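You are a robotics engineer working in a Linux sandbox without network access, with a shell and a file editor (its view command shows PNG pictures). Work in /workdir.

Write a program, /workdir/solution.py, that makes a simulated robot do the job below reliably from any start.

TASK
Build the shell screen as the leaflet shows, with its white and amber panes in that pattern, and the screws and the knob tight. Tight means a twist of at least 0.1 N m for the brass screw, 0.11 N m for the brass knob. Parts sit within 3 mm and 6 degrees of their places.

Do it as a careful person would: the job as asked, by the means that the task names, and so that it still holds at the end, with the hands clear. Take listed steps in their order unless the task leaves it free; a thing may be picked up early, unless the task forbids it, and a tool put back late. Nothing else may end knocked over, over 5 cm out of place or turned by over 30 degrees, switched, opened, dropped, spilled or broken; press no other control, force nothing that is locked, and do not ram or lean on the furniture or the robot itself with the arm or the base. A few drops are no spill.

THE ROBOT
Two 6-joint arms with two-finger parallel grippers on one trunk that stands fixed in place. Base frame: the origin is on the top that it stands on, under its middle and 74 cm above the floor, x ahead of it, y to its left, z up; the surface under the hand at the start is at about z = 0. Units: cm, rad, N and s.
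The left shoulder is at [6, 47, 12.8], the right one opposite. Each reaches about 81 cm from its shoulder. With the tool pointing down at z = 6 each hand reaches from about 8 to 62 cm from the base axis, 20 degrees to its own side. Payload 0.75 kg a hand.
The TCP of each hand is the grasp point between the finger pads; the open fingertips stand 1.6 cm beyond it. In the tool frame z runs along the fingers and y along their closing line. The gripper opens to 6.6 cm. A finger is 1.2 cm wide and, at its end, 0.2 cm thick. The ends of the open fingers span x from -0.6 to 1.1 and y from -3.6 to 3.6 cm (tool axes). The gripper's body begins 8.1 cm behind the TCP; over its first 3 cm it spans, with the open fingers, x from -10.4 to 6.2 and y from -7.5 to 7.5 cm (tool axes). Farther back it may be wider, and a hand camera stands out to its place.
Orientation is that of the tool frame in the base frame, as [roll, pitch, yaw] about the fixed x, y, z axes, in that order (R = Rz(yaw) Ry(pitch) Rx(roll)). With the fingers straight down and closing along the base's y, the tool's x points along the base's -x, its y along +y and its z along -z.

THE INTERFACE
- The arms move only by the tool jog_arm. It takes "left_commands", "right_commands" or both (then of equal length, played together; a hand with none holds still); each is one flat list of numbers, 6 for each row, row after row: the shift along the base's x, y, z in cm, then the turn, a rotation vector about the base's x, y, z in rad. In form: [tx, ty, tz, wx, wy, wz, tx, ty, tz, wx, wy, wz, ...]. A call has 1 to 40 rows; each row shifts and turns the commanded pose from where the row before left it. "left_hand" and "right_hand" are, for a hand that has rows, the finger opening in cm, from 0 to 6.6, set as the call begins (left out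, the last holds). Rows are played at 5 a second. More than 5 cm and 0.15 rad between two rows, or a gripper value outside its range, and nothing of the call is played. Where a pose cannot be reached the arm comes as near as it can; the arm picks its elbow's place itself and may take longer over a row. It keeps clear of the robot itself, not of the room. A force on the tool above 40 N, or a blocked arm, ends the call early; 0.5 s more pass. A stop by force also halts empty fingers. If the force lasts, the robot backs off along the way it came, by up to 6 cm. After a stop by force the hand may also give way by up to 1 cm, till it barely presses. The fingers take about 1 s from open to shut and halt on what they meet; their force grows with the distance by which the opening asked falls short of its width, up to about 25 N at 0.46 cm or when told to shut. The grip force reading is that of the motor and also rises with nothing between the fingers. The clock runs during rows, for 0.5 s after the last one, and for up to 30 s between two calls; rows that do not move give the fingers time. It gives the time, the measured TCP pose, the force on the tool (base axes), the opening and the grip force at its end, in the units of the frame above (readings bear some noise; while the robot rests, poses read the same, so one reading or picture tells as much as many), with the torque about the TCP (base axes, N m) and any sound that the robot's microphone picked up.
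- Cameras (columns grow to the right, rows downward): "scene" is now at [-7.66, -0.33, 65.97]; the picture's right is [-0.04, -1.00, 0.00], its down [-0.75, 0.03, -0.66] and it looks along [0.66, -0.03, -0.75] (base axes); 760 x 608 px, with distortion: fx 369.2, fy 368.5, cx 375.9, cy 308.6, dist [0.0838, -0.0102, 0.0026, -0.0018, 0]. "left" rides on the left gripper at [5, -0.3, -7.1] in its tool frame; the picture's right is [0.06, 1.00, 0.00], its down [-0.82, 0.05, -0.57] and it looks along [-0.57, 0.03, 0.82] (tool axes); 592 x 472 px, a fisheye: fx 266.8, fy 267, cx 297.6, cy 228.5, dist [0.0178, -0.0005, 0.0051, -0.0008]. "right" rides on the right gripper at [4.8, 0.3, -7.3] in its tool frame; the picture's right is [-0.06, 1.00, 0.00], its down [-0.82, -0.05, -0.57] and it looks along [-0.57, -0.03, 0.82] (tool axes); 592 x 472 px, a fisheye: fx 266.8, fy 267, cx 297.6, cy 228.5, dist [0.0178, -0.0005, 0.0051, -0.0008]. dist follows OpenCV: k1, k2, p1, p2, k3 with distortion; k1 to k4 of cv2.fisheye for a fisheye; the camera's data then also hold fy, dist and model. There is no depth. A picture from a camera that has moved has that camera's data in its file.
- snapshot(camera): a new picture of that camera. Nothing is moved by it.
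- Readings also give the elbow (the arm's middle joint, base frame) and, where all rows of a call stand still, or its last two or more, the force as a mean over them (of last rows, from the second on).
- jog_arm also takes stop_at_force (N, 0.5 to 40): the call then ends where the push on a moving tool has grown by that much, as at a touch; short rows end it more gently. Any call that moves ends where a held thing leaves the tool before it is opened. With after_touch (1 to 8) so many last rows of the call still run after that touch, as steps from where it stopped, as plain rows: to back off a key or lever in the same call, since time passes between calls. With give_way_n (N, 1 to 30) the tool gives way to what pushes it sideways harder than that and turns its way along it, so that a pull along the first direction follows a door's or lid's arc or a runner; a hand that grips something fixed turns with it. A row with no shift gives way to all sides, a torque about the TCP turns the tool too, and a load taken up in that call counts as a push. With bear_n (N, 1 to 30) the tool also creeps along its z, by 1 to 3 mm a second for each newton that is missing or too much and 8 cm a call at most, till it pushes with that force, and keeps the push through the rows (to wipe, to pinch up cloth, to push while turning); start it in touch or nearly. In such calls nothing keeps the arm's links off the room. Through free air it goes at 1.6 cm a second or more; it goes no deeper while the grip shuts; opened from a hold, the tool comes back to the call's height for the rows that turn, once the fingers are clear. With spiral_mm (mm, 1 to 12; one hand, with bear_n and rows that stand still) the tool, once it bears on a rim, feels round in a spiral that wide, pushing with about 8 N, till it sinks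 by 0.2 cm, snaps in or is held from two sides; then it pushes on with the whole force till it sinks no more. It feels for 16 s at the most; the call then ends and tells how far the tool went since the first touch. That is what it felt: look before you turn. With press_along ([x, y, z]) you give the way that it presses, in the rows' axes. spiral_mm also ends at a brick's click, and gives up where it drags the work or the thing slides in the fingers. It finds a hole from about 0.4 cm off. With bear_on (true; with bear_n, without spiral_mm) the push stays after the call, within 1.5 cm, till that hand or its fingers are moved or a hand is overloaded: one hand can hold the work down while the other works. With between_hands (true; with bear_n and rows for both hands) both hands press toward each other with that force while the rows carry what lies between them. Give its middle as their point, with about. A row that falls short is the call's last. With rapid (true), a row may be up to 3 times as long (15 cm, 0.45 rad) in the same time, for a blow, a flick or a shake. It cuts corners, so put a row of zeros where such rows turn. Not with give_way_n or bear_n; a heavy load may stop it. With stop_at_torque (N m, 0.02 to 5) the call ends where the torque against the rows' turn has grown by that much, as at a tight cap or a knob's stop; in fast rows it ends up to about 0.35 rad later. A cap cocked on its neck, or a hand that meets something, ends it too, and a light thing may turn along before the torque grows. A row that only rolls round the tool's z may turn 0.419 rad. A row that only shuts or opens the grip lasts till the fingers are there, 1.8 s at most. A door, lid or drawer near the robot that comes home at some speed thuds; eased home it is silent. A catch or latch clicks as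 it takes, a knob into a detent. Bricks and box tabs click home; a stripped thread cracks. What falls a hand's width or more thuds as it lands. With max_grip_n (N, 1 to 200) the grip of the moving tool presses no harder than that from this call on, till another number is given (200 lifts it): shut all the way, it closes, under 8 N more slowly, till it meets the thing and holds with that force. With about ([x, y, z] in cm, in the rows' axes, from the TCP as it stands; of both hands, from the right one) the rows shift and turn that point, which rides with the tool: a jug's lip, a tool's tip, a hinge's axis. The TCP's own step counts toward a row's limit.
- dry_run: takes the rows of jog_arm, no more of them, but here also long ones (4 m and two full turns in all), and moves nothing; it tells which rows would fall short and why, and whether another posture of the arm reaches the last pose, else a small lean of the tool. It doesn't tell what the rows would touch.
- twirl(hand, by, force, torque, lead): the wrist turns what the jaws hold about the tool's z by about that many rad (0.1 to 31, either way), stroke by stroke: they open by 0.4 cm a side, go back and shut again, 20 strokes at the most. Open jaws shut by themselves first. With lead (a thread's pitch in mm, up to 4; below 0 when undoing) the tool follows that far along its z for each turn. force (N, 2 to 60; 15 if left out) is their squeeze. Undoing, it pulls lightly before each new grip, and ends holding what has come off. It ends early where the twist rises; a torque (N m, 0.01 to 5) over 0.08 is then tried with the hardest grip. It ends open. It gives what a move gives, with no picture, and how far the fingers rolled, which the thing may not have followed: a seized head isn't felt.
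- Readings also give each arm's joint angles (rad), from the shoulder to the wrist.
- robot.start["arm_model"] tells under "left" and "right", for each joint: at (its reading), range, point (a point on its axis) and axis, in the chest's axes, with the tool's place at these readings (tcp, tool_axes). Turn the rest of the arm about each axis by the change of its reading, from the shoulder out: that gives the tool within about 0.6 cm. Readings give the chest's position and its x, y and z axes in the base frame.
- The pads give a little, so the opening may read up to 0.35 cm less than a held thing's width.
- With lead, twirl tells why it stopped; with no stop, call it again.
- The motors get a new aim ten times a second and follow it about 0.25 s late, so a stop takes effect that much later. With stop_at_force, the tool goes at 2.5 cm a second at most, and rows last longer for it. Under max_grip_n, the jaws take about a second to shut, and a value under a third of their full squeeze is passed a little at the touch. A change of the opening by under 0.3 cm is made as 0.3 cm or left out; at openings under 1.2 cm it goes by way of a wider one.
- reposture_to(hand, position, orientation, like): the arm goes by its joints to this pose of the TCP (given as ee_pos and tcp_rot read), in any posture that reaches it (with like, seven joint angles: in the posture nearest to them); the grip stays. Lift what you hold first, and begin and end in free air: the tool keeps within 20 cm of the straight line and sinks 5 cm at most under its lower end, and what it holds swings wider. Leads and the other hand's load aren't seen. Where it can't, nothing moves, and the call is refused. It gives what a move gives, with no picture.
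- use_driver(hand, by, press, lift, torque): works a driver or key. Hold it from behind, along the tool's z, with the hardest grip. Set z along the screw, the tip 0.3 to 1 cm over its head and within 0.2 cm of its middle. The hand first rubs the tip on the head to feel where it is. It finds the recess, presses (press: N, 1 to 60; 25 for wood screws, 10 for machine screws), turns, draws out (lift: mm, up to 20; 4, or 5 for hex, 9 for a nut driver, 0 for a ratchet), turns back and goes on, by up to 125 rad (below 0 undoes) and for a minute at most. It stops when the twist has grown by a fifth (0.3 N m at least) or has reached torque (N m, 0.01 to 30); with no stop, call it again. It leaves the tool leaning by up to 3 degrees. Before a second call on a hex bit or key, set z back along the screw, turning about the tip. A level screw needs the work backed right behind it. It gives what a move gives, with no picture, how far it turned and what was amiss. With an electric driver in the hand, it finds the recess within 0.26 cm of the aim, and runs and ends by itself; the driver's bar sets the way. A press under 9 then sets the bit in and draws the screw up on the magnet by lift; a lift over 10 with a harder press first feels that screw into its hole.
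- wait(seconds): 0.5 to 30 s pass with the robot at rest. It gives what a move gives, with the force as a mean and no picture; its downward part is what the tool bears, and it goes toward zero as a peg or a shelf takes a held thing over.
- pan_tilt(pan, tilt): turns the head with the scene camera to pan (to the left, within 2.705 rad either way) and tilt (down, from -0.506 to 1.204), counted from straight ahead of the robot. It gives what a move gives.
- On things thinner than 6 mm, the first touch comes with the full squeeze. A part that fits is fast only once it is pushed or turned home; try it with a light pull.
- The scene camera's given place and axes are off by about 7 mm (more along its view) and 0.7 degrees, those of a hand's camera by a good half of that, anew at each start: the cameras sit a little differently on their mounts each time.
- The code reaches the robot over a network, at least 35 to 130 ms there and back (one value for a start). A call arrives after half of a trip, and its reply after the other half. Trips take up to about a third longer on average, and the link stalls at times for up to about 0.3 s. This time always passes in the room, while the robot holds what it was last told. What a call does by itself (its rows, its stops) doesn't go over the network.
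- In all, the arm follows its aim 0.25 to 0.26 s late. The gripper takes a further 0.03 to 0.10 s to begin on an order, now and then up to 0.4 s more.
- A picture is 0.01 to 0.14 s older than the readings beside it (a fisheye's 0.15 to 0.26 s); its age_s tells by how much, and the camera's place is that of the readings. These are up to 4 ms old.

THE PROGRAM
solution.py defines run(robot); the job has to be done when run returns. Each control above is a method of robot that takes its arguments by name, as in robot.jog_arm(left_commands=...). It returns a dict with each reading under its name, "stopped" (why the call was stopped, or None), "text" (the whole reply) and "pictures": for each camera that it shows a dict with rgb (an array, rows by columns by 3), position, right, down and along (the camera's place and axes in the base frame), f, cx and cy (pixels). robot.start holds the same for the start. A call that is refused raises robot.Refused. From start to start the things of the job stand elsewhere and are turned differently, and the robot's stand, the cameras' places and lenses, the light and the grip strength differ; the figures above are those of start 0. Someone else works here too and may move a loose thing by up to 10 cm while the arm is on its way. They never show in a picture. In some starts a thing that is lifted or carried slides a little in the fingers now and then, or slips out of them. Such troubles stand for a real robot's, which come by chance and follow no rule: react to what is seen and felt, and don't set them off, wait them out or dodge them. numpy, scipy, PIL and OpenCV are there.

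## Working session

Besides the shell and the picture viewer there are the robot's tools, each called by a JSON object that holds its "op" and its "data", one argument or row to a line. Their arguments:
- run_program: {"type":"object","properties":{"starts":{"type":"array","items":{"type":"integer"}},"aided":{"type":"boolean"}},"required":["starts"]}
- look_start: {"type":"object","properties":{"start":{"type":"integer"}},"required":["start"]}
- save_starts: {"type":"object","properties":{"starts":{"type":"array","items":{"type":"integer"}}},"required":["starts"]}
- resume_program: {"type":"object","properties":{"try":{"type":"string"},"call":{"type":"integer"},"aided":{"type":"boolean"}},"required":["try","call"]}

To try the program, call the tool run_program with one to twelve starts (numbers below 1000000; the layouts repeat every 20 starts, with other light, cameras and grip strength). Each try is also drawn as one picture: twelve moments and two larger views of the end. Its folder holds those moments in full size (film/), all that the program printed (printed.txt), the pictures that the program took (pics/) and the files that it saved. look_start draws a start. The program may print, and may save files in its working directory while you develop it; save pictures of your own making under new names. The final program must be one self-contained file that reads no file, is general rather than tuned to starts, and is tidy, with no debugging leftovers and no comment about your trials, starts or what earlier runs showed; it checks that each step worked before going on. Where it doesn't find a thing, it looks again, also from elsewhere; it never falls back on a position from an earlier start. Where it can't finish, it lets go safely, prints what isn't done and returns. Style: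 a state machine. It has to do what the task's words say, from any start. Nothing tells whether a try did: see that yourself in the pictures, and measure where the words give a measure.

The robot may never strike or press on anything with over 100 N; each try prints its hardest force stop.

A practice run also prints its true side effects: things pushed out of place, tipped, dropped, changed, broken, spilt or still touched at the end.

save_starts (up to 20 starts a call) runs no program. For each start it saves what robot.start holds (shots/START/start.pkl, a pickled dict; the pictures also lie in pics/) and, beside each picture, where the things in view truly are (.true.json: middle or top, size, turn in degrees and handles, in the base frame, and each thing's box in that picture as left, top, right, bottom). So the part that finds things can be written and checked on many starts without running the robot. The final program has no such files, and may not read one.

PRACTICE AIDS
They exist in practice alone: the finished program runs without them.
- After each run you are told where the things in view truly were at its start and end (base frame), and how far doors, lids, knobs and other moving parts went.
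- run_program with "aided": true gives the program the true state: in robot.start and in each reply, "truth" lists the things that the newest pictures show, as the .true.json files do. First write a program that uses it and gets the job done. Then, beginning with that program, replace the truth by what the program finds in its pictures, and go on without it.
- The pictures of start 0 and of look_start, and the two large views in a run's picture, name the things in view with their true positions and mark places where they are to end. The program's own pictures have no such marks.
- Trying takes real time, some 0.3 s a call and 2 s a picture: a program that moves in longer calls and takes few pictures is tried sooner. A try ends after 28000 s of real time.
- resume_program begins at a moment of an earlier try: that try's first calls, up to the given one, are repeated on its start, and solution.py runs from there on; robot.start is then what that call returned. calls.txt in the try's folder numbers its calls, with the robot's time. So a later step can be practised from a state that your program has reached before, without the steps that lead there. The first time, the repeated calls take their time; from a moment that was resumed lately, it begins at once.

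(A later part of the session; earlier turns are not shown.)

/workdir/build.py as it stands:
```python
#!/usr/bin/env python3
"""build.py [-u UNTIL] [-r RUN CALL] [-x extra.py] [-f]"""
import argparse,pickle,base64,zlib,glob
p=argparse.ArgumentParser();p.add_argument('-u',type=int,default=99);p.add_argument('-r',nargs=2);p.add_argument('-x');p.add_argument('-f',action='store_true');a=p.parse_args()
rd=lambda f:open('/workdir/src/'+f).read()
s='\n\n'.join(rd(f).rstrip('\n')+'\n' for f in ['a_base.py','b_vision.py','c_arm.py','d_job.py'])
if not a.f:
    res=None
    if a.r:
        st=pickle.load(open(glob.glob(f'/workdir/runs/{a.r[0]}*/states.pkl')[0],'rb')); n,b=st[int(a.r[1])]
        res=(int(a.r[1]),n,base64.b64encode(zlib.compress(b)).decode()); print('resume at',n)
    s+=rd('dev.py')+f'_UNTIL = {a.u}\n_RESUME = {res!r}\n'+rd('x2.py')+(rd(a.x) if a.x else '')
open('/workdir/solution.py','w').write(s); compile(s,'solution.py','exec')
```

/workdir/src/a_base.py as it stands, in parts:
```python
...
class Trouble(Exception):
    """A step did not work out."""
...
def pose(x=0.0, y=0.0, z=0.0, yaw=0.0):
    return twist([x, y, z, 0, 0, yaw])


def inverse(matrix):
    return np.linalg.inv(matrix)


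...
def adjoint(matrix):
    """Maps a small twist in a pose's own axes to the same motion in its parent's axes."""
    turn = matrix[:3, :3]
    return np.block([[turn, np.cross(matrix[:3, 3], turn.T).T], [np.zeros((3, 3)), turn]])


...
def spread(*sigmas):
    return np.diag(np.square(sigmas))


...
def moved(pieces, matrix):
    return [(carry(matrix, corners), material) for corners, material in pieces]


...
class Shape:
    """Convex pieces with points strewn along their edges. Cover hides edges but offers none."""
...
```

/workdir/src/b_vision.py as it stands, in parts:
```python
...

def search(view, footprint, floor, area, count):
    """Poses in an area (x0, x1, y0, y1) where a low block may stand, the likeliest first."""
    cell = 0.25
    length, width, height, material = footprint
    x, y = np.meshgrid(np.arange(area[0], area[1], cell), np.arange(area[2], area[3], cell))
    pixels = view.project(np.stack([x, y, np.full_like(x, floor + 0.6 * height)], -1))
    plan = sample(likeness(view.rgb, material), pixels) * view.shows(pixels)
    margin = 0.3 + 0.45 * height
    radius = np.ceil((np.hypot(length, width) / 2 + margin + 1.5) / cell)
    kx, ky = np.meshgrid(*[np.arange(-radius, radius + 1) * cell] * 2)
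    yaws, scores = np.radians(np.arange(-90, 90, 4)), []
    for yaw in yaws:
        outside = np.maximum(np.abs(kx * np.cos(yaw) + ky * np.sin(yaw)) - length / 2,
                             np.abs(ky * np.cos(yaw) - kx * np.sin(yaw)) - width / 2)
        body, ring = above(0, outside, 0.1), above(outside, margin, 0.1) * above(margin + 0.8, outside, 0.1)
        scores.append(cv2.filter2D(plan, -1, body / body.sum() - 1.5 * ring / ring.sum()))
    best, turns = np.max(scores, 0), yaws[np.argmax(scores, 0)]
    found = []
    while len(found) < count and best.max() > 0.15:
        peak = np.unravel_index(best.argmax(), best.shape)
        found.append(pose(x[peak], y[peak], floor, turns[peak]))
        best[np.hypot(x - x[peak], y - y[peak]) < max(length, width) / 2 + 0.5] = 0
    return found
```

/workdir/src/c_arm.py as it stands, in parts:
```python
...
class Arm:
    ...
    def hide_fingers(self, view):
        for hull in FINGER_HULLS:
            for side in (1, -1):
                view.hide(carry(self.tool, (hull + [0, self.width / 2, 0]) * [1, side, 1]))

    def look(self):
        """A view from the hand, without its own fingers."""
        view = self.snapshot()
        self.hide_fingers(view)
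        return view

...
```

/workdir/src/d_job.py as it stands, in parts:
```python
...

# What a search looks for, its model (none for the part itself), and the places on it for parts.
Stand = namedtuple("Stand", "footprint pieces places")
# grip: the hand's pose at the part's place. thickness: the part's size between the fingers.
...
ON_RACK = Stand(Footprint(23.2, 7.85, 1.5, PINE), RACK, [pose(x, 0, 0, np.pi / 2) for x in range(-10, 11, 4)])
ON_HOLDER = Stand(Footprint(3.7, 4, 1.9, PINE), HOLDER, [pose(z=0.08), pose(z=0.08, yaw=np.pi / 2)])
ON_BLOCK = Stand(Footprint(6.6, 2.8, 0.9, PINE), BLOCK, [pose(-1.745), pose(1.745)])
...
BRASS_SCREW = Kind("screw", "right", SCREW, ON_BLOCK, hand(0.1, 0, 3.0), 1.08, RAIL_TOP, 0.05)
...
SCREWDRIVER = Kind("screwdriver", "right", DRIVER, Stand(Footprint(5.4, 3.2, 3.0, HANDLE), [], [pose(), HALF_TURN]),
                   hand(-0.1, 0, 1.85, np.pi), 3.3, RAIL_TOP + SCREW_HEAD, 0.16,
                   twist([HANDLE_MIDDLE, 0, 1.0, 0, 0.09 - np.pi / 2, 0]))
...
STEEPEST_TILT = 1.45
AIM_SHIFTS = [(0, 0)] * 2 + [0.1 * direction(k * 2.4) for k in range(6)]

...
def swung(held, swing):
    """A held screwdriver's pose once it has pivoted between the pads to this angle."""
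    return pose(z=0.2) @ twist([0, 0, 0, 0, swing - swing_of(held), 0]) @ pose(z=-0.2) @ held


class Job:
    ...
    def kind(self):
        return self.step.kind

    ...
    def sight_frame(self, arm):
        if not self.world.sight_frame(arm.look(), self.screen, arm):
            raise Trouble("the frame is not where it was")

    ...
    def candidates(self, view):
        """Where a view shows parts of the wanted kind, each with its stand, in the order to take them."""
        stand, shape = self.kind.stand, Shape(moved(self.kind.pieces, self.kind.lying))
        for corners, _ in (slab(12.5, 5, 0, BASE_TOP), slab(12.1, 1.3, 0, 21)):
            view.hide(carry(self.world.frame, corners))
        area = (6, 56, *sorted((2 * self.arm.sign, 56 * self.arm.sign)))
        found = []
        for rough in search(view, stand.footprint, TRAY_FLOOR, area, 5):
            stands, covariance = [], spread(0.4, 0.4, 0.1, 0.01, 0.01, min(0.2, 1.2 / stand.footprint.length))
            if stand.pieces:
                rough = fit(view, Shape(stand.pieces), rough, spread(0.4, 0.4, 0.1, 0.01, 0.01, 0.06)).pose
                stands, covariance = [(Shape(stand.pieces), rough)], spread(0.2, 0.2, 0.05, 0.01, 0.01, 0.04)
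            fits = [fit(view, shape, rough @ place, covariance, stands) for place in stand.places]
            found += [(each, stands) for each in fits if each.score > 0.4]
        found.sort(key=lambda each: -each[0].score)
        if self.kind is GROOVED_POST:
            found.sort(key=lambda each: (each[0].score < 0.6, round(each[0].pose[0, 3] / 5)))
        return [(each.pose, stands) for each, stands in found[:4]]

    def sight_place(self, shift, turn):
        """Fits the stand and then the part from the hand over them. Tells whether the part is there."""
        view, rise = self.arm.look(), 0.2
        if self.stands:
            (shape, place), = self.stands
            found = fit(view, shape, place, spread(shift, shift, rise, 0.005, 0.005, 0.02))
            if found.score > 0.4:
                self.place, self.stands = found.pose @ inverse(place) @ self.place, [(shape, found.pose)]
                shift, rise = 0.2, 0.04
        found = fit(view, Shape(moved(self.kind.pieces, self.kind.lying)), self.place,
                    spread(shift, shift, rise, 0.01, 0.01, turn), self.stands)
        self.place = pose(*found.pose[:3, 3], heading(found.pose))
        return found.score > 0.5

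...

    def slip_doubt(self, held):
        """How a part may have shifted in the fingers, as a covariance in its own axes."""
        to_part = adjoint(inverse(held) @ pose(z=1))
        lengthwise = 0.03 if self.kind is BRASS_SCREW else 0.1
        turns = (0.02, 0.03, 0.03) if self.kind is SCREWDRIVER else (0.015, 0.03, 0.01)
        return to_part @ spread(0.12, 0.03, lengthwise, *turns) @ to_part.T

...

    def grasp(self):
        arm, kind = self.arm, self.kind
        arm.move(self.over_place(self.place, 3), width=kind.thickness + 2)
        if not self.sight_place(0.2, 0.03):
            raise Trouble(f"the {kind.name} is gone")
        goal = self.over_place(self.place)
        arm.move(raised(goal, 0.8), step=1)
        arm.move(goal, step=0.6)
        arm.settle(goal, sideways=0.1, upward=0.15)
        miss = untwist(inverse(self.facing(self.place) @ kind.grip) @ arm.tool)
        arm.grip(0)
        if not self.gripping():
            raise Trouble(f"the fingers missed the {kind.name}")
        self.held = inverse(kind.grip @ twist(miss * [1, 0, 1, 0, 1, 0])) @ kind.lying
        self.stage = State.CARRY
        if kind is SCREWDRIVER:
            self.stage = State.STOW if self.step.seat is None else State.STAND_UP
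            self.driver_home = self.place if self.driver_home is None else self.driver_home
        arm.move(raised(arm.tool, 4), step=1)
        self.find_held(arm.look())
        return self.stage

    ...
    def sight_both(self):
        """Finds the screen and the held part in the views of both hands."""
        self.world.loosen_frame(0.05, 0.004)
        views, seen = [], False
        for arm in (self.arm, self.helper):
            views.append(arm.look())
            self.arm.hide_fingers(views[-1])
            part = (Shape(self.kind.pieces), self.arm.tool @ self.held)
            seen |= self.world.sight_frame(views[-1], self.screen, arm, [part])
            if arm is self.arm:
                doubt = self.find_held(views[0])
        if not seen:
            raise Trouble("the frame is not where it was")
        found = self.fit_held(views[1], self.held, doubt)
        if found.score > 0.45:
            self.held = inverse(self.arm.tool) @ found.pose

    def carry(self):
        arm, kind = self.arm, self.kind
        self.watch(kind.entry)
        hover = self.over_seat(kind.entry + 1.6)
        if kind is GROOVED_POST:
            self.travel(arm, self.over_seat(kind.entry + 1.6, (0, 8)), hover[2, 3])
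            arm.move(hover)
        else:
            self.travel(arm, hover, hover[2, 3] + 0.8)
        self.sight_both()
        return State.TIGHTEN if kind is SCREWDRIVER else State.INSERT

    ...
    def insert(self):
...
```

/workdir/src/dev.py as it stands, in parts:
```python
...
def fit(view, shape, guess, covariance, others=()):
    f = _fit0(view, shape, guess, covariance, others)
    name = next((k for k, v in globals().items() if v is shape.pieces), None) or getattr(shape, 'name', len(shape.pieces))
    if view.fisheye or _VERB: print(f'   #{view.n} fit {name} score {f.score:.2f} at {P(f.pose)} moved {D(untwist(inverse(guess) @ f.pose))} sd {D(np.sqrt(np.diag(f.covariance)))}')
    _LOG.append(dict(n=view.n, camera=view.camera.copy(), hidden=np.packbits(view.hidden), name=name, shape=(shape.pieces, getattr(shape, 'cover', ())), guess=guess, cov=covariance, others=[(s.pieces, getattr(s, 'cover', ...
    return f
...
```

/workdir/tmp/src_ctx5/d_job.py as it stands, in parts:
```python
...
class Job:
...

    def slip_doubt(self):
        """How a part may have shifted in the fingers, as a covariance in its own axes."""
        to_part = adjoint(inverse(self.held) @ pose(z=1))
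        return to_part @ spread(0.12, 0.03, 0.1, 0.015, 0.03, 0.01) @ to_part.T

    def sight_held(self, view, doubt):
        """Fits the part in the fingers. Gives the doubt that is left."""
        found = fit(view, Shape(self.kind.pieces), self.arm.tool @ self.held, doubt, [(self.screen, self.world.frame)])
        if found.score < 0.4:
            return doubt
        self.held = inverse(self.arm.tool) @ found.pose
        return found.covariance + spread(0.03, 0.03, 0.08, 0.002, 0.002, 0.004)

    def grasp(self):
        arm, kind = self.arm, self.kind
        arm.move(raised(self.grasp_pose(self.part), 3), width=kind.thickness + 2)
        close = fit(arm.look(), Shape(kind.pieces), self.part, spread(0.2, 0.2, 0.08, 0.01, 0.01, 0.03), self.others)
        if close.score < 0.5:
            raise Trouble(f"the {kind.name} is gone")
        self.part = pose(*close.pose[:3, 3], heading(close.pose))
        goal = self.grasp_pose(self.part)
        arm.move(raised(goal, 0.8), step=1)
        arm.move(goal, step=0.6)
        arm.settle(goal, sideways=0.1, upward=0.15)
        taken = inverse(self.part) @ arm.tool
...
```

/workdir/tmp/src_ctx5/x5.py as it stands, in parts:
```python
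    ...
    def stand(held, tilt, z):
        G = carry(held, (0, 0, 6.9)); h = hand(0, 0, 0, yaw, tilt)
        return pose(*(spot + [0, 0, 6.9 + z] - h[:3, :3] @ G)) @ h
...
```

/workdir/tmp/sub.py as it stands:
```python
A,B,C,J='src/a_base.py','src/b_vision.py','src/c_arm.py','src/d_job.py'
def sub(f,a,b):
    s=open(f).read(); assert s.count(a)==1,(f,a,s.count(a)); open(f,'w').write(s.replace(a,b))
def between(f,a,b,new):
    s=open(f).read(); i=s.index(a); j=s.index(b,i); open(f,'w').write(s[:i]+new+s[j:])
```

```bash
cd /workdir; python3 - <<'E'
import sys; sys.path.insert(0,'tmp')
from sub import *
sub(B,'''def search(view,''','''def best_fit(view, shape, guesses, covariance, others=()):
    return max((fit(view, shape, guess, covariance, others) for guess in guesses), key=lambda each: each.score)


def search(view,''')
sub(J,'''# What a search looks for, its model (none for the part itself), and the places on it for parts.
Stand = namedtuple("Stand", "footprint pieces places")''','''# What a search looks for, its model (none for the part itself), the places on it for parts,
# and the turns to try where its footprint does not tell them apart.
Stand = namedtuple("Stand", "footprint pieces places turns", defaults=[[pose()]])''')
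sub(J,'''HOLDER, [pose(z=0.08), pose(z=0.08, yaw=np.pi / 2)])''','''HOLDER, [pose(z=0.08)],
                  [pose(yaw=k * np.pi / 8) for k in range(8)])''')
sub(J,'''                rough = fit(view, Shape(stand.pieces), rough, spread(0.4, 0.4, 0.1, 0.01, 0.01, 0.06)).pose
''','''                rough = best_fit(view, Shape(stand.pieces), rough @ stand.turns,
                                 spread(0.4, 0.4, 0.1, 0.01, 0.01, 0.08)).pose
''')
sub(J,'''        found = fit(view, Shape(moved(self.kind.pieces, self.kind.lying)), self.place,
                    spread(shift, shift, rise, 0.01, 0.01, turn), self.stands)
''','''        found = best_fit(view, Shape(moved(self.kind.pieces, self.kind.lying)), self.place @ self.kind.stand.turns,
                         spread(shift, shift, rise, 0.01, 0.01, turn), self.stands)
''')
between(J,'    def slip_doubt(self, held):','    def grasp(self):','''    def slip_doubt(self):
        """How the held part may have shifted in the fingers, as a covariance in its own axes."""
        to_part = adjoint(inverse(self.held) @ pose(z=1))
        lengthwise = 0.03 if self.kind is BRASS_SCREW else 0.1
        turns = (0.02, 0.03, 0.03) if self.kind is SCREWDRIVER else (0.015, 0.03, 0.01)
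        return to_part @ spread(0.12, 0.03, lengthwise, *turns) @ to_part.T

    def find_held(self, *views):
        """Finds the part in the fingers: near where it was, or else farther off. Each view refines the last."""
        tool, driver = self.arm.tool, self.kind is SCREWDRIVER
        swings = [swung(self.held, swing) for swing in np.arange(-0.2, 1.9, 0.2) if driver]
        for guesses, widening, least_score in (([self.held], 1, 0.55), ([self.held, *swings], 12, 0.43)):
            places, doubt, score = tool @ guesses, widening * self.slip_doubt(), 0
            for view in views:
                found = best_fit(view, Shape(self.kind.pieces), places, doubt, [(self.screen, self.world.frame)])
                if found.score > 0.43:
                    places, score = [found.pose], max(score, found.score)
                    doubt = self.slip_doubt() if driver else found.covariance + VIEW_MISMATCH
            if score > least_score:
                self.held = inverse(tool) @ places[0]
                return
        raise Trouble(f"the {self.kind.name} is not as it was in the fingers")

''')
sub(J,'''AIM_SHIFTS =''','''VIEW_MISMATCH = spread(0.03, 0.03, 0.08, 0.002, 0.002, 0.004)
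AIM_SHIFTS =''')
between(J,'        views, seen = [], False\n','    def carry(self):','''        views = {arm: arm.look() for arm in (self.arm, self.helper)}
        seen = False
        for arm, view in views.items():
            view.camera = arm.tool @ arm.mount
            self.arm.hide_fingers(view)
            part = (Shape(self.kind.pieces), self.arm.tool @ self.held)
            seen |= self.world.sight_frame(view, self.screen, arm, [part])
        if not seen:
            raise Trouble("the frame is not where it was")
        views[self.arm].camera = self.arm.tool @ self.arm.mount
        self.find_held(*views.values())

''')
E
sed -i 's/^_after(Job, .find_held.*$/_after(Job, "find_held", lambda j, a, kw, r, n: f"held {P(DOWNWARD @ j.held)} " + (str(_tr("driver")) if j.kind is SCREWDRIVER else ""))/' src/dev.py
python3 - <<'E'
import numpy as np
a=np.eye(4); print((a@[a,a]).shape)
E
grep -n "sight_both foot\|STOP\|CHECK" runs/033_start1/printed.txt | sed -n 1,60p | cut -c1-150
```

```text
(2, 4, 4)
76:   #66 sight_both foot -0.03 0.20 1.57 rot [0.01 0.03 0.33] held [ 0.37 -0.07 14.8 ] 
84:   #71 sight_both foot -0.04 -0.07 0.48 rot [-0.15  0.6   0.25] held [ 0.44 -0.06 14.8 ] 
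106:   #83 sight_both foot -0.08 0.08 1.61 rot [-0.19 -0.14 -0.83] held [ 0.44 -0.14 14.81] 
114:   #86 sight_both foot -0.01 -0.15 0.49 rot [-0.36 -0.16 -0.08] held [ 0.39 -0.14 14.79] 
136:   #98 sight_both foot 0.02 0.03 1.62 rot [-0.22 -0.01 -0.14] held [ 0.39 -0.21 14.81] 
144:   #106 sight_both foot -0.04 -0.09 0.77 rot [-0.24  0.06  0.04] held [ 0.38 -0.19 14.78] 
166:   #123 sight_both foot 0.04 0.03 1.55 rot [-0.17 -0.07 -0.01] held [ 0.37 -0.26 14.81] 
174:   #128 sight_both foot 0.04 -0.11 0.61 rot [-0.25  0.07  0.01] held [ 0.37 -0.24 14.82] 
182:   #131 sight_both foot 0.04 0.03 -0.47 rot [0.86 0.36 0.03] held [ 0.45 -0.27 14.8 ] 
186:== #134 t=263 CHECK step 0 post frame (22.95,3.06,-0.00|0.0,-0.0,15.0)
280:   #169 sight_both foot -0.19 0.04 1.44 rot [-0.27  0.58  0.02] held [ 0.44  0.01 14.71] 
288:   #174 sight_both foot 0.06 -0.13 0.50 rot [-0.28 -0.47  0.  ] held [ 0.36  0.03 14.69] 
296:   #177 sight_both foot -0.07 0.03 -0.62 rot [ 0.64 -0.03 -0.01] held [ 0.41 -0.08 14.67] 
300:== #180 t=358 CHECK step 1 post frame (22.91,3.06,-0.00|0.0,-0.0,15.0)
327:   #196 sight_both foot -0.05 -0.05 1.67 rot [-0.76  0.11 -0.06] held [ 0.44 -0.02  6.42] 
335:   #199 sight_both foot -0.04 -0.04 0.36 rot [-0.19  0.05 -0.13] held [ 0.46 -0.03  6.41] 
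343:   #206 sight_both foot 0.00 -0.03 -0.75 rot [1.29 0.06 0.09] held [ 0.46 -0.02  6.42] 
347:== #209 t=412 CHECK step 2 white pane frame (23.00,3.11,0.00|0.0,-0.0,15.1)
375:   #226 sight_both foot -0.09 -0.10 1.56 rot [-0.87  0.08 -0.12] held [ 0.45 -0.04  6.4 ] 
383:   #230 sight_both foot -0.04 0.07 0.53 rot [-0.01  0.1  -0.08] held [ 0.43 -0.04  6.4 ] 
391:   #233 sight_both foot -0.04 0.09 -0.53 rot [ 1.47  0.18 -0.08] held [ 0.42 -0.02  6.39] 
395:== #236 t=464 CHECK step 3 amber pane frame (22.93,3.14,0.00|0.1,-0.0,15.0)
423:   #253 sight_both foot -0.23 -0.07 1.37 rot [-0.91  0.58 -0.26] held [ 0.48 -0.04  6.48] 
431:   #263 sight_both foot -0.02 0.02 0.54 rot [-0.53  0.36 -0.02] held [ 0.49 -0.04  6.48] 
439:   #266 sight_both foot 0.01 -0.08 -0.65 rot [ 0.71  0.5  -0.01] held [ 0.5  -0.02  6.48] 
443:== #269 t=524 CHECK step 4 white pane frame (22.80,3.14,0.00|0.1,-0.0,14.9)
```

```bash
cd /workdir; ./build.py
```

```text
(no output)
```

{"op": "run_program", "data": {
  "starts": [8,9,4,6],
  "aided": true
}}

```text
start 8: the program ran to its end; ended at 1159 s after 589 calls; force stops 0; side effects: none; picture: runs/034_start8/film.png
truly, at the start (base frame, cm): screen frame middle [38.3, -0.4, 8.4], turned 124.0 degrees; white pane middle [22.2, 32.5, 3.4], turned -94.0 degrees; amber pane middle [34.2, 31.7, 3.4], turned -94.0 degrees; white pane middle [26.2, 32.2, 3.4], turned -94.0 degrees; amber pane middle [38.2, 31.4, 3.4], turned -94.0 degrees; white pane middle [30.2, 32.0, 3.4], turned -94.0 degrees; amber pane middle [42.2, 31.2, 3.4], turned -94.0 degrees; grooved post middle [25.4, 21.3, 8.3], turned -94.0 degrees; grooved post middle [37.4, 20.5, 8.3], turned -94.0 degrees; cross bar middle [35.3, -27.6, 1.2],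 turned -82.0 degrees; cross bar middle [30.5, -27.9, 1.2], turned -91.0 degrees; cross bar middle [25.7, -28.3, 1.2], turned -84.0 degrees; top rail middle [32.8, -20.9, 1.9], turned 4.0 degrees; brass screw middle [43.2, -33.2, 1.4], turned -86.0 degrees; brass screw middle [43.5, -36.7, 1.4], turned -86.0 degrees; brass knob middle [42.3, -27.1, 1.8], turned -86.0 degrees
truly, at the end (base frame, cm): screen frame middle [23.4, -3.0, 8.4], turned 164.0 degrees; white pane middle [29.8, -4.9, 6.0], turned -16.0 degrees; amber pane middle [29.8, -5.0, 13.6], turned -16.0 degrees; white pane middle [17.0, -1.1, 6.0], turned -16.0 degrees; amber pane middle [17.0, -1.2, 13.6], turned -17.0 degrees; white pane middle [23.4, -3.0, 13.6], turned -16.0 degrees; amber pane middle [23.5, -3.0, 6.0], turned -16.0 degrees; grooved post middle [20.2, -2.1, 8.9], turned -16.0 degrees; grooved post middle [26.6, -4.0, 8.9], turned -16.0 degrees; cross bar middle [17.0, -1.2, 9.8], turned 163.0 degrees; cross bar middle [23.4, -3.1, 9.8], turned 164.0 degrees; cross bar middle [29.9, -5.0, 9.8], turned 164.0 degrees; top rail middle [23.4, -3.1, 17.6], turned -16.0 degrees; brass screw middle [43.1, -33.2, 1.4], turned -86.0 degrees; brass screw middle [13.3, -0.1, 17.6], turned -154.0 degrees; brass knob middle [42.2, -27.1, 1.8], turned -86.0 degrees
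154.0, 0), ([42.2, -27.1, 1.8], -86.0, 0)]
   #569 fit 34 score 0.22 at (23.78,-2.76,-0.00|0.1,0.1,-15.2) moved [-0.13 0.22 -0.01|0.1 0.1 0.6] sd [0.02 0.02 0.02|0.1 0.1 0.1]
FASTEN: the frame is not where it was
== #569 t=1096 RECOVER step 12 screw frame (23.85,-3.01,0.01|0.0,0.0,-15.8)
   #570 grip (6.6,) w 6.58 force 0.1
   #571 grip (4.1,) w 4.1 force 0.0
   #573 right -> (22.00,-31.00,26.00|0.0,-0.0,34.4) err [0.20 -0.06 0.03|0.4 -0.4 -0.3] F [0.0, 0.8, 0.1] w 4.1 
== #574 t=1112 PARK step 12 screw frame (23.79,-2.91,0.00|0.0,0.0,-16.1)
== #574 t=1112 FASTEN step 12 screw frame (23.79,-2.91,0.00|0.0,0.0,-16.1)
   #575 right -> (13.72,-0.01,21.27|0.0,0.0,-16.1) err [0.07 -0.00 0.23|0.8 -0.0 -0.2] F [1.9, 11.0, 6.4] w 2.6 
   #576 roll (-2.85, 0.4) {} -> False at -2.84 Tz 0.024 (13.80,0.02,21.07|-0.6,0.5,-121.9) w 2.6 [([43.1, -33.2, 1.4], -86.0, 0), ([13.3, -0.1, 17.6], -154.0, 0), ([42.2, -27.1, 1.8], -86.0, 0)]
   #577 fit 34 score 0.25 at (23.81,-2.81,0.01|0.1,0.1,-14.8) moved [-0.00 0.11 0.01|0.1 0.1 1.3] sd [0.02 0.02 0.03|0.1 0.1 0.1]
FASTEN: the frame is not where it was
== #577 t=1120 RECOVER step 12 screw frame (23.79,-2.91,0.00|0.0,0.0,-16.1)
   #578 grip (6.6,) w 6.58 force 0.2
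   #579 grip (4.1,) w 4.1 force 0.0
   #581 right -> (22.00,-31.00,26.00|0.0,-0.0,34.4) err [-0.04 -0.15 -0.04|0.2 -0.8 0.1] F [1.2, 0.5, 0.8] w 4.1 
== #582 t=1135 PARK step 12 screw frame (23.79,-2.91,0.00|0.0,0.0,-16.1)
== #582 t=1135 FASTEN step 12 screw frame (23.79,-2.91,0.00|0.0,0.0,-16.1)
   #583 right -> (13.72,-0.00,21.27|0.0,0.0,-16.1) err [-0.04 0.03 0.33|0.9 0.1 0.0] F [2.7, 8.8, 5.4] w 2.6 
   #584 roll (-2.85, 0.4) {} -> False at -2.84 Tz 0.022 (13.67,0.05,21.01|-0.8,0.5,-121.8) w 2.6 [([43.1, -33.2, 1.4], -86.0, 0), ([13.3, -0.1, 17.6], -154.0, 0), ([42.2, -27.1, 1.8], -86.0, 0)]
   #585 fit 34 score 0.21 at (23.69,-2.89,-0.03|0.0,0.2,-15.7) moved [-0.10 -0.01 -0.03|-0.0 0.2 0.5] sd [0.03 0.02 0.03|0.1 0.1 0.1]
FASTEN: the frame is not where it was
== #585 t=1143 GIVE_UP step 12 screw frame (23.79,-2.91,0.00|0.0,0.0,-16.1)
Not done: fit the screw, fit the screw, tighten a screw with the screwdriver, tighten a screw with the screwdriver, put back the screwdriver, fit the knob
== #585 t=1143 FINISH step 12 screw frame (23.79,-2.91,0.00|0.0,0.0,-16.1)
   #586 grip (6.6,) w 6.58 force 0.1
   #587 grip (4.1,) w 4.1 force 0.1
   #589 right -> (22.00,-31.00,26.00|0.0,-0.0,34.4) err [0.04 0.04 -0.21|-0.2 -0.7 -0.1] F [2.1, 2.8, 1.9] w 4.1 
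calls 589 real 1217

start 9: the program did not end by itself; ended at 900 s after 486 calls; force stops 0; side effects: screen pane5 is still touched; picture: runs/034_start9/film.png
truly, at the start (base frame, cm): screen frame middle [37.0, -6.8, 8.4], turned 56.0 degrees; white pane middle [22.3, 25.8, 3.4], turned -90.0 degrees; amber pane middle [34.3, 25.8, 3.4], turned -90.0 degrees; white pane middle [26.3, 25.8, 3.4], turned -90.0 degrees; amber pane middle [38.3, 25.7, 3.4], turned -90.0 degrees; white pane middle [30.3, 25.8, 3.4], turned -90.0 degrees; amber pane middle [42.3, 25.7, 3.4], turned -90.0 degrees; grooved post middle [26.3, 14.8, 8.3], turned -90.0 degrees; grooved post middle [38.3, 14.7, 8.3], turned -90.0 degrees; cross bar middle [34.9, -34.9, 1.2], turned -88.0 degrees; cross bar middle [30.1, -34.7, 1.2], turned -97.0 degrees; cross bar middle [25.3, -34.6, 1.2], turned -90.0 degrees; top rail middle [33.1, -28.0, 1.9], turned -2.0 degrees; brass screw middle [42.3, -41.3, 1.4], turned -92.0 degrees; brass screw middle [42.2, -44.8, 1.4], turned -92.0 degrees; brass knob middle [41.9, -35.0, 1.8], turned -92.0 degrees
truly, at the end (base frame, cm): screen frame middle [24.5, 3.1, 8.4], turned 4.0 degrees; white pane middle [17.8, 2.6, 6.0], turned 4.0 degrees; amber pane middle [17.8, 2.6, 13.6], turned 4.0 degrees; white pane middle [24.5, 3.1, 13.6], turned 4.0 degrees; amber pane middle [24.5, 3.0, 6.0], turned 4.0 degrees; white pane middle [31.2, 3.5, 6.0], turned 4.0 degrees; amber pane middle [31.3, 3.5, 19.2], turned 4.0 degrees; grooved post middle [21.2, 2.8, 8.9], turned 3.0 degrees; grooved post middle [27.9, 3.3, 8.9], turned 4.0 degrees; cross bar middle [31.2, 3.5, 9.8], turned -176.0 degrees; cross bar middle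 [24.6, 3.1, 9.8], turned -176.0 degrees; cross bar middle [17.8, 2.6, 9.8], turned -176.0 degrees; top rail middle [33.1, -28.0, 1.9], turned -2.0 degrees; brass screw middle [42.3, -41.3, 1.4], turned -92.0 degrees; brass screw middle [42.2, -44.8, 1.4], turned -92.0 degrees; brass knob middle [41.9, -35.0, 1.8], turned -92.0 degrees
3 at (23.90,3.09,-0.01|0.1,0.1,3.5) moved [-0.03 0.10 -0.01|0.1 0.0 -0.0] sd [0.02 0.01 0.03|0.0 0.1 0.1]
   #464 fit 33 score 0.86 at (23.94,3.00,-0.03|0.0,0.0,3.5) moved [0.01 -0.04 -0.02|-0.0 0.0 0.0] sd [0.01 0.02 0.02|0.1 0.1 0.1]
   #463 fit 1 score 0.86 at (30.68,3.34,17.49|-0.6,-0.2,3.6) moved [-0.03 0.00 0.03|-0.0 -0.2 0.1] sd [0.05 0.03 0.06|0.3 0.5 0.2]
   #464 fit 1 score 0.96 at (30.72,3.34,17.46|-0.6,-0.3,3.6) moved [0.04 -0.00 -0.03|0.0 -0.1 -0.0] sd [0.03 0.04 0.03|0.3 0.4 0.3]
   #464 find_held held (-0.31,0.02,-6.33|0.2,-0.4,0.1) 
   #464 sight_both foot 0.05 -0.09 0.66 rot [-0.64 -0.36  0.07] held [0.31 0.02 6.33] 
   #471 aim [0 0] calls 13 foot -0.05 0.00 0.30 rot [-0.12 -0.05  0.08] held [0.31 0.02 6.33] 
   #472 dip 1.00 (31.05,3.37,23.12|0.1,0.6,3.5) F [3.8, -7.7, 4.5]
   #473 fit 33 score 0.83 at (23.97,2.90,-0.02|-0.0,-0.0,3.5) moved [0.03 -0.13 -0.02|-0.1 -0.0 0.0] sd [0.02 0.01 0.04|0.0 0.1 0.1]
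   #474 fit 33 score 0.86 at (23.92,3.03,0.01|0.1,0.0,3.5) moved [-0.02 0.06 0.01|0.0 0.0 -0.0] sd [0.01 0.02 0.02|0.1 0.1 0.1]
   #473 fit 1 score 0.83 at (30.60,3.38,16.79|0.4,1.0,3.5) moved [-0.06 -0.00 0.05|-0.0 0.7 -0.1] sd [0.06 0.03 0.06|0.3 1.0 0.2]
   #474 fit 1 score 0.92 at (30.64,3.38,16.76|0.4,0.5,3.5) moved [0.04 -0.00 -0.03|0.0 -0.5 0.0] sd [0.03 0.04 0.03|0.3 0.5 0.3]
   #474 find_held held (-0.33,0.02,-6.31|0.2,-0.2,0.0) 
   #474 sight_both foot -0.04 -0.01 -0.03 rot [ 0.39  0.49 -0.01] held [0.33 0.02 6.31] 
   #475 dip -0.53 (31.02,3.47,23.58|-0.4,0.4,3.5) F [6.8, -11.1, 6.1]
   #481 fit 33 score 0.84 at (23.90,3.12,-0.01|0.1,0.0,3.5) moved [-0.04 0.13 -0.01|0.1 0.0 0.0] sd [0.02 0.01 0.04|0.0 0.1 0.1]
   #482 fit 33 score 0.85 at (23.94,3.02,-0.02|0.0,0.0,3.5) moved [0.02 -0.04 -0.02|-0.0 -0.0 0.0] sd [0.01 0.02 0.02|0.1 0.1 0.1]
   #481 fit 1 score 0.89 at (30.79,3.36,17.12|-0.3,0.4,3.5) moved [-0.03 0.00 0.02|0.0 0.2 0.0] sd [0.06 0.03 0.06|0.3 0.8 0.2]
   #482 fit 1 score 0.93 at (30.82,3.35,17.05|-0.3,0.1,3.5) moved [0.03 -0.01 -0.06|-0.0 -0.3 -0.0] sd [0.03 0.04 0.03|0.3 0.4 0.3]
   #482 find_held held (-0.32,0.01,-6.35|0.2,-0.2,0.0) 
   #482 sight_both foot 0.17 -0.10 0.26 rot [-0.39  0.13 -0.01] held [0.32 0.01 6.35] 
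   #483 aim [0.1 0. ] calls 8 foot 0.11 0.07 0.68 rot [-0.28  0.17  0.07] held [0.32 0.01 6.35] 
   #484 dip 1.38 (31.11,3.33,22.53|0.9,1.0,3.4) F [-9.9, 15.8, -9.0]
   #485 fit 33 score 0.81 at (23.94,3.03,0.03|-0.0,-0.0,3.5) moved [0.02 -0.01 0.03|-0.0 -0.1 -0.1] sd [0.02 0.01 0.03|0.0 0.1 0.1]

start 4: the program ran to its end; ended at 1237 s after 597 calls; force stops 0; side effects: none; picture: runs/034_start4/film.png
truly, at the start (base frame, cm): screen frame middle [33.6, -1.0, 8.4], turned 93.0 degrees; white pane middle [24.1, 31.7, 3.4], turned -92.0 degrees; amber pane middle [36.0, 31.3, 3.4], turned -92.0 degrees; white pane middle [28.1, 31.5, 3.4], turned -92.0 degrees; amber pane middle [40.0, 31.2, 3.4], turned -92.0 degrees; white pane middle [32.0, 31.4, 3.4], turned -92.0 degrees; amber pane middle [44.0, 31.1, 3.4], turned -92.0 degrees; grooved post middle [27.7, 20.5, 8.3], turned -92.0 degrees; grooved post middle [39.7, 20.2, 8.3], turned -92.0 degrees; cross bar middle [34.9, -32.5, 1.2], turned -82.0 degrees; cross bar middle [30.2, -32.9, 1.2], turned -91.0 degrees; cross bar middle [25.4, -33.2, 1.2], turned -84.0 degrees; top rail middle [32.4, -25.9, 1.9], turned 4.0 degrees; brass screw middle [42.9, -38.1, 1.4], turned -86.0 degrees; brass screw middle [43.2, -41.6, 1.4], turned -86.0 degrees; brass knob middle [41.9, -32.0, 1.8], turned -86.0 degrees
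truly, at the end (base frame, cm): screen frame middle [23.4, -3.0, 8.4], turned 166.0 degrees; white pane middle [16.9, -1.4, 6.0], turned -14.0 degrees; amber pane middle [23.3, -3.0, 6.0], turned -13.0 degrees; white pane middle [29.9, -4.6, 6.0], turned -14.0 degrees; amber pane middle [16.9, -1.5, 13.6], turned -14.0 degrees; white pane middle [23.4, -3.1, 13.6], turned -14.0 degrees; amber pane middle [29.9, -4.6, 13.6], turned -14.0 degrees; grooved post middle [20.1, -2.2, 8.9], turned -14.0 degrees; grooved post middle [26.6, -3.8, 8.9], turned -14.0 degrees; cross bar middle [16.9, -1.4, 9.8], turned 165.0 degrees; cross bar middle [23.4, -3.0, 9.8], turned 166.0 degrees; cross bar middle [29.9, -4.6, 9.8], turned 166.0 degrees; top rail middle [23.4, -3.0, 17.6], turned -14.0 degrees; brass screw middle [1.5, 8.5, 0.4], turned -147.0 degrees; brass screw middle [42.6, -41.8, 1.4], turned -86.0 degrees; brass knob middle [41.5, -32.1, 1.8], turned -86.0 degrees
.05 -0.54|0.2 0.3 -0.3] F [1.3, 5.5, -1.0] w 2.59 
   #576 right -> (13.22,-0.90,19.82|0.0,-0.0,-113.9) err [-0.03 -0.11 -0.46|-0.3 0.4 -0.1] F [0.0, -1.6, -6.4] w 2.59 
   #577 right -> (13.22,-0.90,19.82|0.0,-0.0,-113.9) err [-0.05 0.02 -0.13|0.1 0.2 -0.1] F [0.8, 6.4, -0.6] w 2.59 
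   #578 right -> (13.22,-0.90,19.82|0.0,-0.0,-113.9) err [-0.01 0.02 -0.08|0.2 0.1 -0.1] F [1.5, 6.7, 1.1] w 2.59 
   #579 grip (0,) w 0.0 force 21.4
FASTEN: the fingers missed the screw
== #579 t=1185 RECOVER step 12 screw frame (23.57,-3.17,0.01|0.0,-0.0,-12.9)
   #580 grip (6.6,) w 6.58 force 0.0
   #581 grip (1.5,) w 1.5 force 0.1
   #583 right -> (22.00,-31.00,26.00|0.0,-0.0,34.4) err [0.00 -0.05 0.57|-0.1 -0.1 -0.1] F [1.6, -0.1, 1.1] w 1.5 
== #584 t=1201 PARK step 12 screw frame (23.57,-3.25,0.00|0.0,-0.0,-14.1)
== #584 t=1201 FASTEN step 12 screw frame (23.57,-3.25,0.00|0.0,-0.0,-14.1)
   #585 right -> (13.41,-0.70,21.27|0.0,-0.0,-14.1) err [-0.11 -0.09 0.62|0.8 0.1 0.2] F [-0.5, -4.1, -1.2] w 2.59 
   #586 roll (-2.85, 0.4) {} -> False at -2.84 Tz -0.025 (13.29,-0.62,21.55|-0.6,0.9,-114.1) w 2.59 [([1.5, 8.5, 0.4], -147.0, 79), ([42.6, -41.8, 1.4], -86.0, 0), ([41.5, -32.1, 1.8], -86.0, 0)]
   #587 fit 34 score 0.90 at (23.49,-3.26,-0.02|-0.0,0.0,-13.4) moved [-0.08 -0.04 -0.02|-0.0 0.0 0.6] sd [0.02 0.01 0.02|0.0 0.1 0.0]
   #588 right -> (13.20,-0.90,19.82|0.0,-0.0,-113.8) err [0.08 0.05 -0.44|0.2 0.3 0.6] F [0.6, -0.5, -3.3] w 2.59 
   #589 right -> (13.20,-0.90,19.82|0.0,-0.0,-113.8) err [-0.01 0.04 -0.26|0.0 0.2 0.1] F [2.6, 13.8, 4.1] w 2.59 
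   #590 right -> (13.20,-0.90,19.82|0.0,-0.0,-113.8) err [-0.03 0.01 -0.22|0.0 0.2 0.1] F [2.5, 9.6, 2.8] w 2.59 
   #591 right -> (13.20,-0.90,19.82|0.0,-0.0,-113.8) err [-0.06 -0.00 -0.17|0.0 0.2 0.1] F [1.6, 8.5, 0.9] w 2.59 
   #592 right -> (13.20,-0.90,19.82|0.0,-0.0,-113.8) err [0.11 -0.08 -0.03|-0.0 -0.2 -0.4] F [1.3, 4.9, -0.5] w 2.59 
   #593 grip (0,) w 0.0 force 20.3
FASTEN: the fingers missed the screw
== #593 t=1220 GIVE_UP step 12 screw frame (23.53,-3.27,-0.00|0.0,0.0,-13.5)
Not done: fit the screw, fit the screw, tighten a screw with the screwdriver, tighten a screw with the screwdriver, put back the screwdriver, fit the knob
== #593 t=1220 FINISH step 12 screw frame (23.53,-3.27,-0.00|0.0,0.0,-13.5)
   #594 grip (6.6,) w 6.58 force 0.1
   #595 grip (1.5,) w 1.5 force 0.0
   #597 right -> (22.00,-31.00,26.00|0.0,-0.0,34.4) err [-0.02 -0.20 0.56|-0.0 0.1 -0.0] F [0.8, 0.1, -0.7] w 1.5 
calls 597 real 1212

start 6: the program ran to its end; ended at 1482 s after 720 calls; force stops 1, the hardest at 48 N; side effects: none; picture: runs/034_start6/film.png
truly, at the start (base frame, cm): screen frame middle [29.4, -2.1, 8.4], turned -46.0 degrees; white pane middle [23.0, 31.5, 3.4], turned -90.0 degrees; amber pane middle [35.0, 31.5, 3.4], turned -90.0 degrees; white pane middle [27.0, 31.5, 3.4], turned -90.0 degrees; amber pane middle [39.0, 31.5, 3.4], turned -90.0 degrees; white pane middle [31.0, 31.5, 3.4], turned -90.0 degrees; amber pane middle [43.0, 31.5, 3.4], turned -90.0 degrees; grooved post middle [27.0, 20.5, 8.3], turned -90.0 degrees; grooved post middle [39.0, 20.5, 8.3], turned -90.0 degrees; cross bar middle [34.8, -30.1, 1.2], turned -85.0 degrees; cross bar middle [30.0, -30.2, 1.2], turned -94.0 degrees; cross bar middle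 [25.2, -30.3, 1.2], turned -87.0 degrees; top rail middle [32.7, -23.4, 1.9], turned 1.0 degrees; brass screw middle [42.4, -36.2, 1.4], turned -89.0 degrees; brass screw middle [42.5, -39.7, 1.4], turned -89.0 degrees; brass knob middle [41.8, -30.0, 1.8], turned -89.0 degrees
truly, at the end (base frame, cm): screen frame middle [22.8, -2.7, 8.4], turned -14.0 degrees; white pane middle [29.2, -4.3, 6.0], turned -15.0 degrees; amber pane middle [29.3, -4.4, 13.6], turned -14.0 degrees; white pane middle [16.3, -1.0, 6.0], turned -14.0 degrees; amber pane middle [16.4, -1.0, 13.6], turned -15.0 degrees; white pane middle [22.8, -2.7, 13.6], turned -15.0 degrees; amber pane middle [22.8, -2.6, 6.0], turned -15.0 degrees; grooved post middle [19.6, -1.8, 8.9], turned -15.0 degrees; grooved post middle [26.0, -3.5, 8.9], turned -15.0 degrees; cross bar middle [29.2, -4.3, 9.8], turned 165.0 degrees; cross bar middle [16.3, -1.0, 9.8], turned 166.0 degrees; cross bar middle [22.8, -2.6, 9.8], turned 165.0 degrees; top rail middle [22.8, -2.7, 17.6], turned -15.0 degrees; brass screw middle [33.0, -5.3, 17.3], turned -40.0 degrees; brass screw middle [12.6, 0.0, 17.2], turned 62.0 degrees; brass knob middle [42.6, -29.7, 1.8], turned -89.0 degrees
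-0.05|-0.0 0.2 -0.0] sd [0.02 0.01 0.03|0.0 0.1 0.1]
   #703 right -> (22.00,-31.00,26.00|0.0,-0.0,34.4) err [0.11 0.02 -0.01|0.1 -0.4 -0.0] F [1.7, 3.2, 2.1] w 5.04 
== #703 t=1436 FASTEN step 13 screw frame (22.96,-2.74,-0.01|0.0,0.0,-15.2)
   #704 right -> (33.28,-5.54,21.26|0.0,0.0,-15.2) err [-0.04 -0.05 0.19|0.4 -0.4 0.1] F [3.3, 5.6, 3.5] w 2.55 
   #705 roll (-2.85, 0.4) {} -> False at -2.84 Tz -0.028 (33.19,-5.52,21.02|-0.5,0.4,-134.3) w 2.55 [([33.0, -5.3, 17.3], -40.0, 0), ([12.6, 0.0, 17.2], 62.0, 0), ([42.6, -29.7, 1.8], -89.0, 0)]
   #706 fit 34 score 0.36 at (22.81,-2.81,-0.01|-0.0,0.0,-13.5) moved [-0.13 -0.11 -0.00|-0.0 -0.0 1.7] sd [0.03 0.02 0.03|0.1 0.1 0.1]
FASTEN: the frame is not where it was
== #706 t=1443 RECOVER step 13 screw frame (22.96,-2.74,-0.01|0.0,0.0,-15.2)
   #707 grip (6.6,) w 6.59 force 0.0
   #708 grip (4.05,) w 4.06 force 0.1
   #709 right -> (22.00,-31.00,26.00|0.0,-0.0,34.4) err [-0.11 -0.12 -0.08|0.0 -0.5 0.1] F [-0.4, 0.6, -0.6] w 4.06 
== #710 t=1455 PARK step 13 screw frame (23.01,-2.72,0.00|0.0,0.0,-14.4)
== #710 t=1455 FASTEN step 13 screw frame (23.01,-2.72,0.00|0.0,0.0,-14.4)
   #711 right -> (33.36,-5.39,21.27|0.0,0.0,-14.4) err [0.04 0.05 0.03|0.2 -0.1 0.1] F [-2.9, -3.9, -2.9] w 2.55 
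   #712 roll (-2.85, 0.4) {} -> False at -2.84 Tz -0.004 (33.38,-5.25,20.73|-0.4,0.2,-134.1) w 2.55 [([33.0, -5.3, 17.3], -40.0, 0), ([12.6, 0.0, 17.2], 62.0, 0), ([42.6, -29.7, 1.8], -89.0, 0)]
   #713 fit 34 score 0.76 at (22.82,-3.15,0.00|0.0,-0.2,-11.3) moved [-0.08 -0.46 0.00|-0.0 -0.2 3.1] sd [0.03 0.01 0.03|0.1 0.1 0.1]
   #714 right -> (33.13,-5.29,19.83|0.0,-0.0,-134.6) err [0.04 0.05 -0.23|0.6 0.0 0.0] F [2.7, 3.3, 0.8] w 2.55 
   #715 right -> (33.13,-5.29,19.83|0.0,-0.0,-134.6) err [-0.01 -0.04 -0.17|0.3 0.1 0.1] F [-4.2, -6.0, -5.2] w 2.55 
   #716 right -> (33.13,-5.29,19.83|0.0,-0.0,-134.6) err [-0.04 0.01 0.05|0.3 -0.3 0.1] F [2.6, 2.9, 1.0] w 2.55 
   #717 grip (0,) w 0.0 force 22.9
FASTEN: the fingers missed the screw
== #717 t=1470 GIVE_UP step 13 screw frame (22.87,-2.99,0.00|0.0,-0.0,-12.1)
Not done: fit the screw, tighten a screw with the screwdriver, tighten a screw with the screwdriver, put back the screwdriver, fit the knob
== #717 t=1470 FINISH step 13 screw frame (22.87,-2.99,0.00|0.0,-0.0,-12.1)
   #718 grip (6.6,) w 6.59 force 0.1
   #719 grip (1.5,) w 1.5 force 0.0
   #720 right -> (22.00,-31.00,26.00|0.0,-0.0,34.4) err [0.04 0.01 0.08|0.2 -0.3 -0.2] F [2.2, 3.7, 2.0] w 1.5 
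calls 720 real 1642
```

```bash
cd /workdir; ls runs/034_start9; tail -5 runs/034_start9/calls.txt | cut -c1-300; tail -5 runs/034_start9/printed.txt | cut -c1-200; for s in 8 9 4 6; do echo "--- $s"; grep -n "^[A-Z_]*: \|STOP" runs/034_start$s/printed.txt | cut -c1-200; done; free -m; df -h /workdir | tail -1
```

```text
calls.txt
film
film.png
pics
printed.txt
solution.py
482 895.3 s snapshot
483 897.2 s jog_arm
484 899.4 s jog_arm
485 899.5 s snapshot
486 900.0 s snapshot
   #482 find_held held (-0.32,0.01,-6.35|0.2,-0.2,0.0) 
   #482 sight_both foot 0.17 -0.10 0.26 rot [-0.39  0.13 -0.01] held [0.32 0.01 6.35] 
   #483 aim [0.1 0. ] calls 8 foot 0.11 0.07 0.68 rot [-0.28  0.17  0.07] held [0.32 0.01 6.35] 
   #484 dip 1.38 (31.11,3.33,22.53|0.9,1.0,3.4) F [-9.9, 15.8, -9.0]
   #485 fit 33 score 0.81 at (23.94,3.03,0.03|-0.0,-0.0,3.5) moved [0.02 -0.01 0.03|-0.0 -0.1 -0.1] sd [0.02 0.01 0.03|0.0 0.1 0.1]
--- 8
783:FASTEN: the frame is not where it was
793:FASTEN: the frame is not where it was
803:FASTEN: the frame is not where it was
822:FASTEN: the frame is not where it was
832:FASTEN: the frame is not where it was
842:FASTEN: the frame is not where it was
--- 9
--- 4
177:CHECK: the post is not quite home
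785:FASTEN: the fingers missed the screw
799:FASTEN: the fingers missed the screw
814:FASTEN: the fingers missed the screw
830:FASTEN: the fingers missed the screw
845:FASTEN: the fingers missed the screw
861:FASTEN: the fingers missed the screw
--- 6
749:   #491 jog_arm STOP stopped in row 4 (right hand): the force on the tool passed its limit at 48 N (the readings are from after the 
751:GRASP: the right arm was stopped: stopped in row 4 (right hand): the force on the tool passed its limit at 48 N (the readings are from after the stop); the commanded pose is now the measured one
804:FASTEN: the frame is not where it was
814:FASTEN: the frame is not where it was
824:FASTEN: the frame is not where it was
871:   #585 jog_arm STOP stopped in row 28 (right hand): the torque grew by the amount asked; the commanded pose is now the measured on 
873:   #586 jog_arm STOP stopped in row 3 (right hand): the torque grew by the amount asked; the commanded pose is now the measured one 
945:FASTEN: the frame is not where it was
955:FASTEN: the frame is not where it was
965:FASTEN: the frame is not where it was
1016:FASTEN: the frame is not where it was
1036:FASTEN: the frame is not where it was
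1050:FASTEN: the fingers missed the screw
               total        used        free      shared  buff/cache   available
Mem:            3984         306        3736          13         131        3678
Swap:              0           0           0
/dev/vda        252G  4.5G   77G   6% /
```

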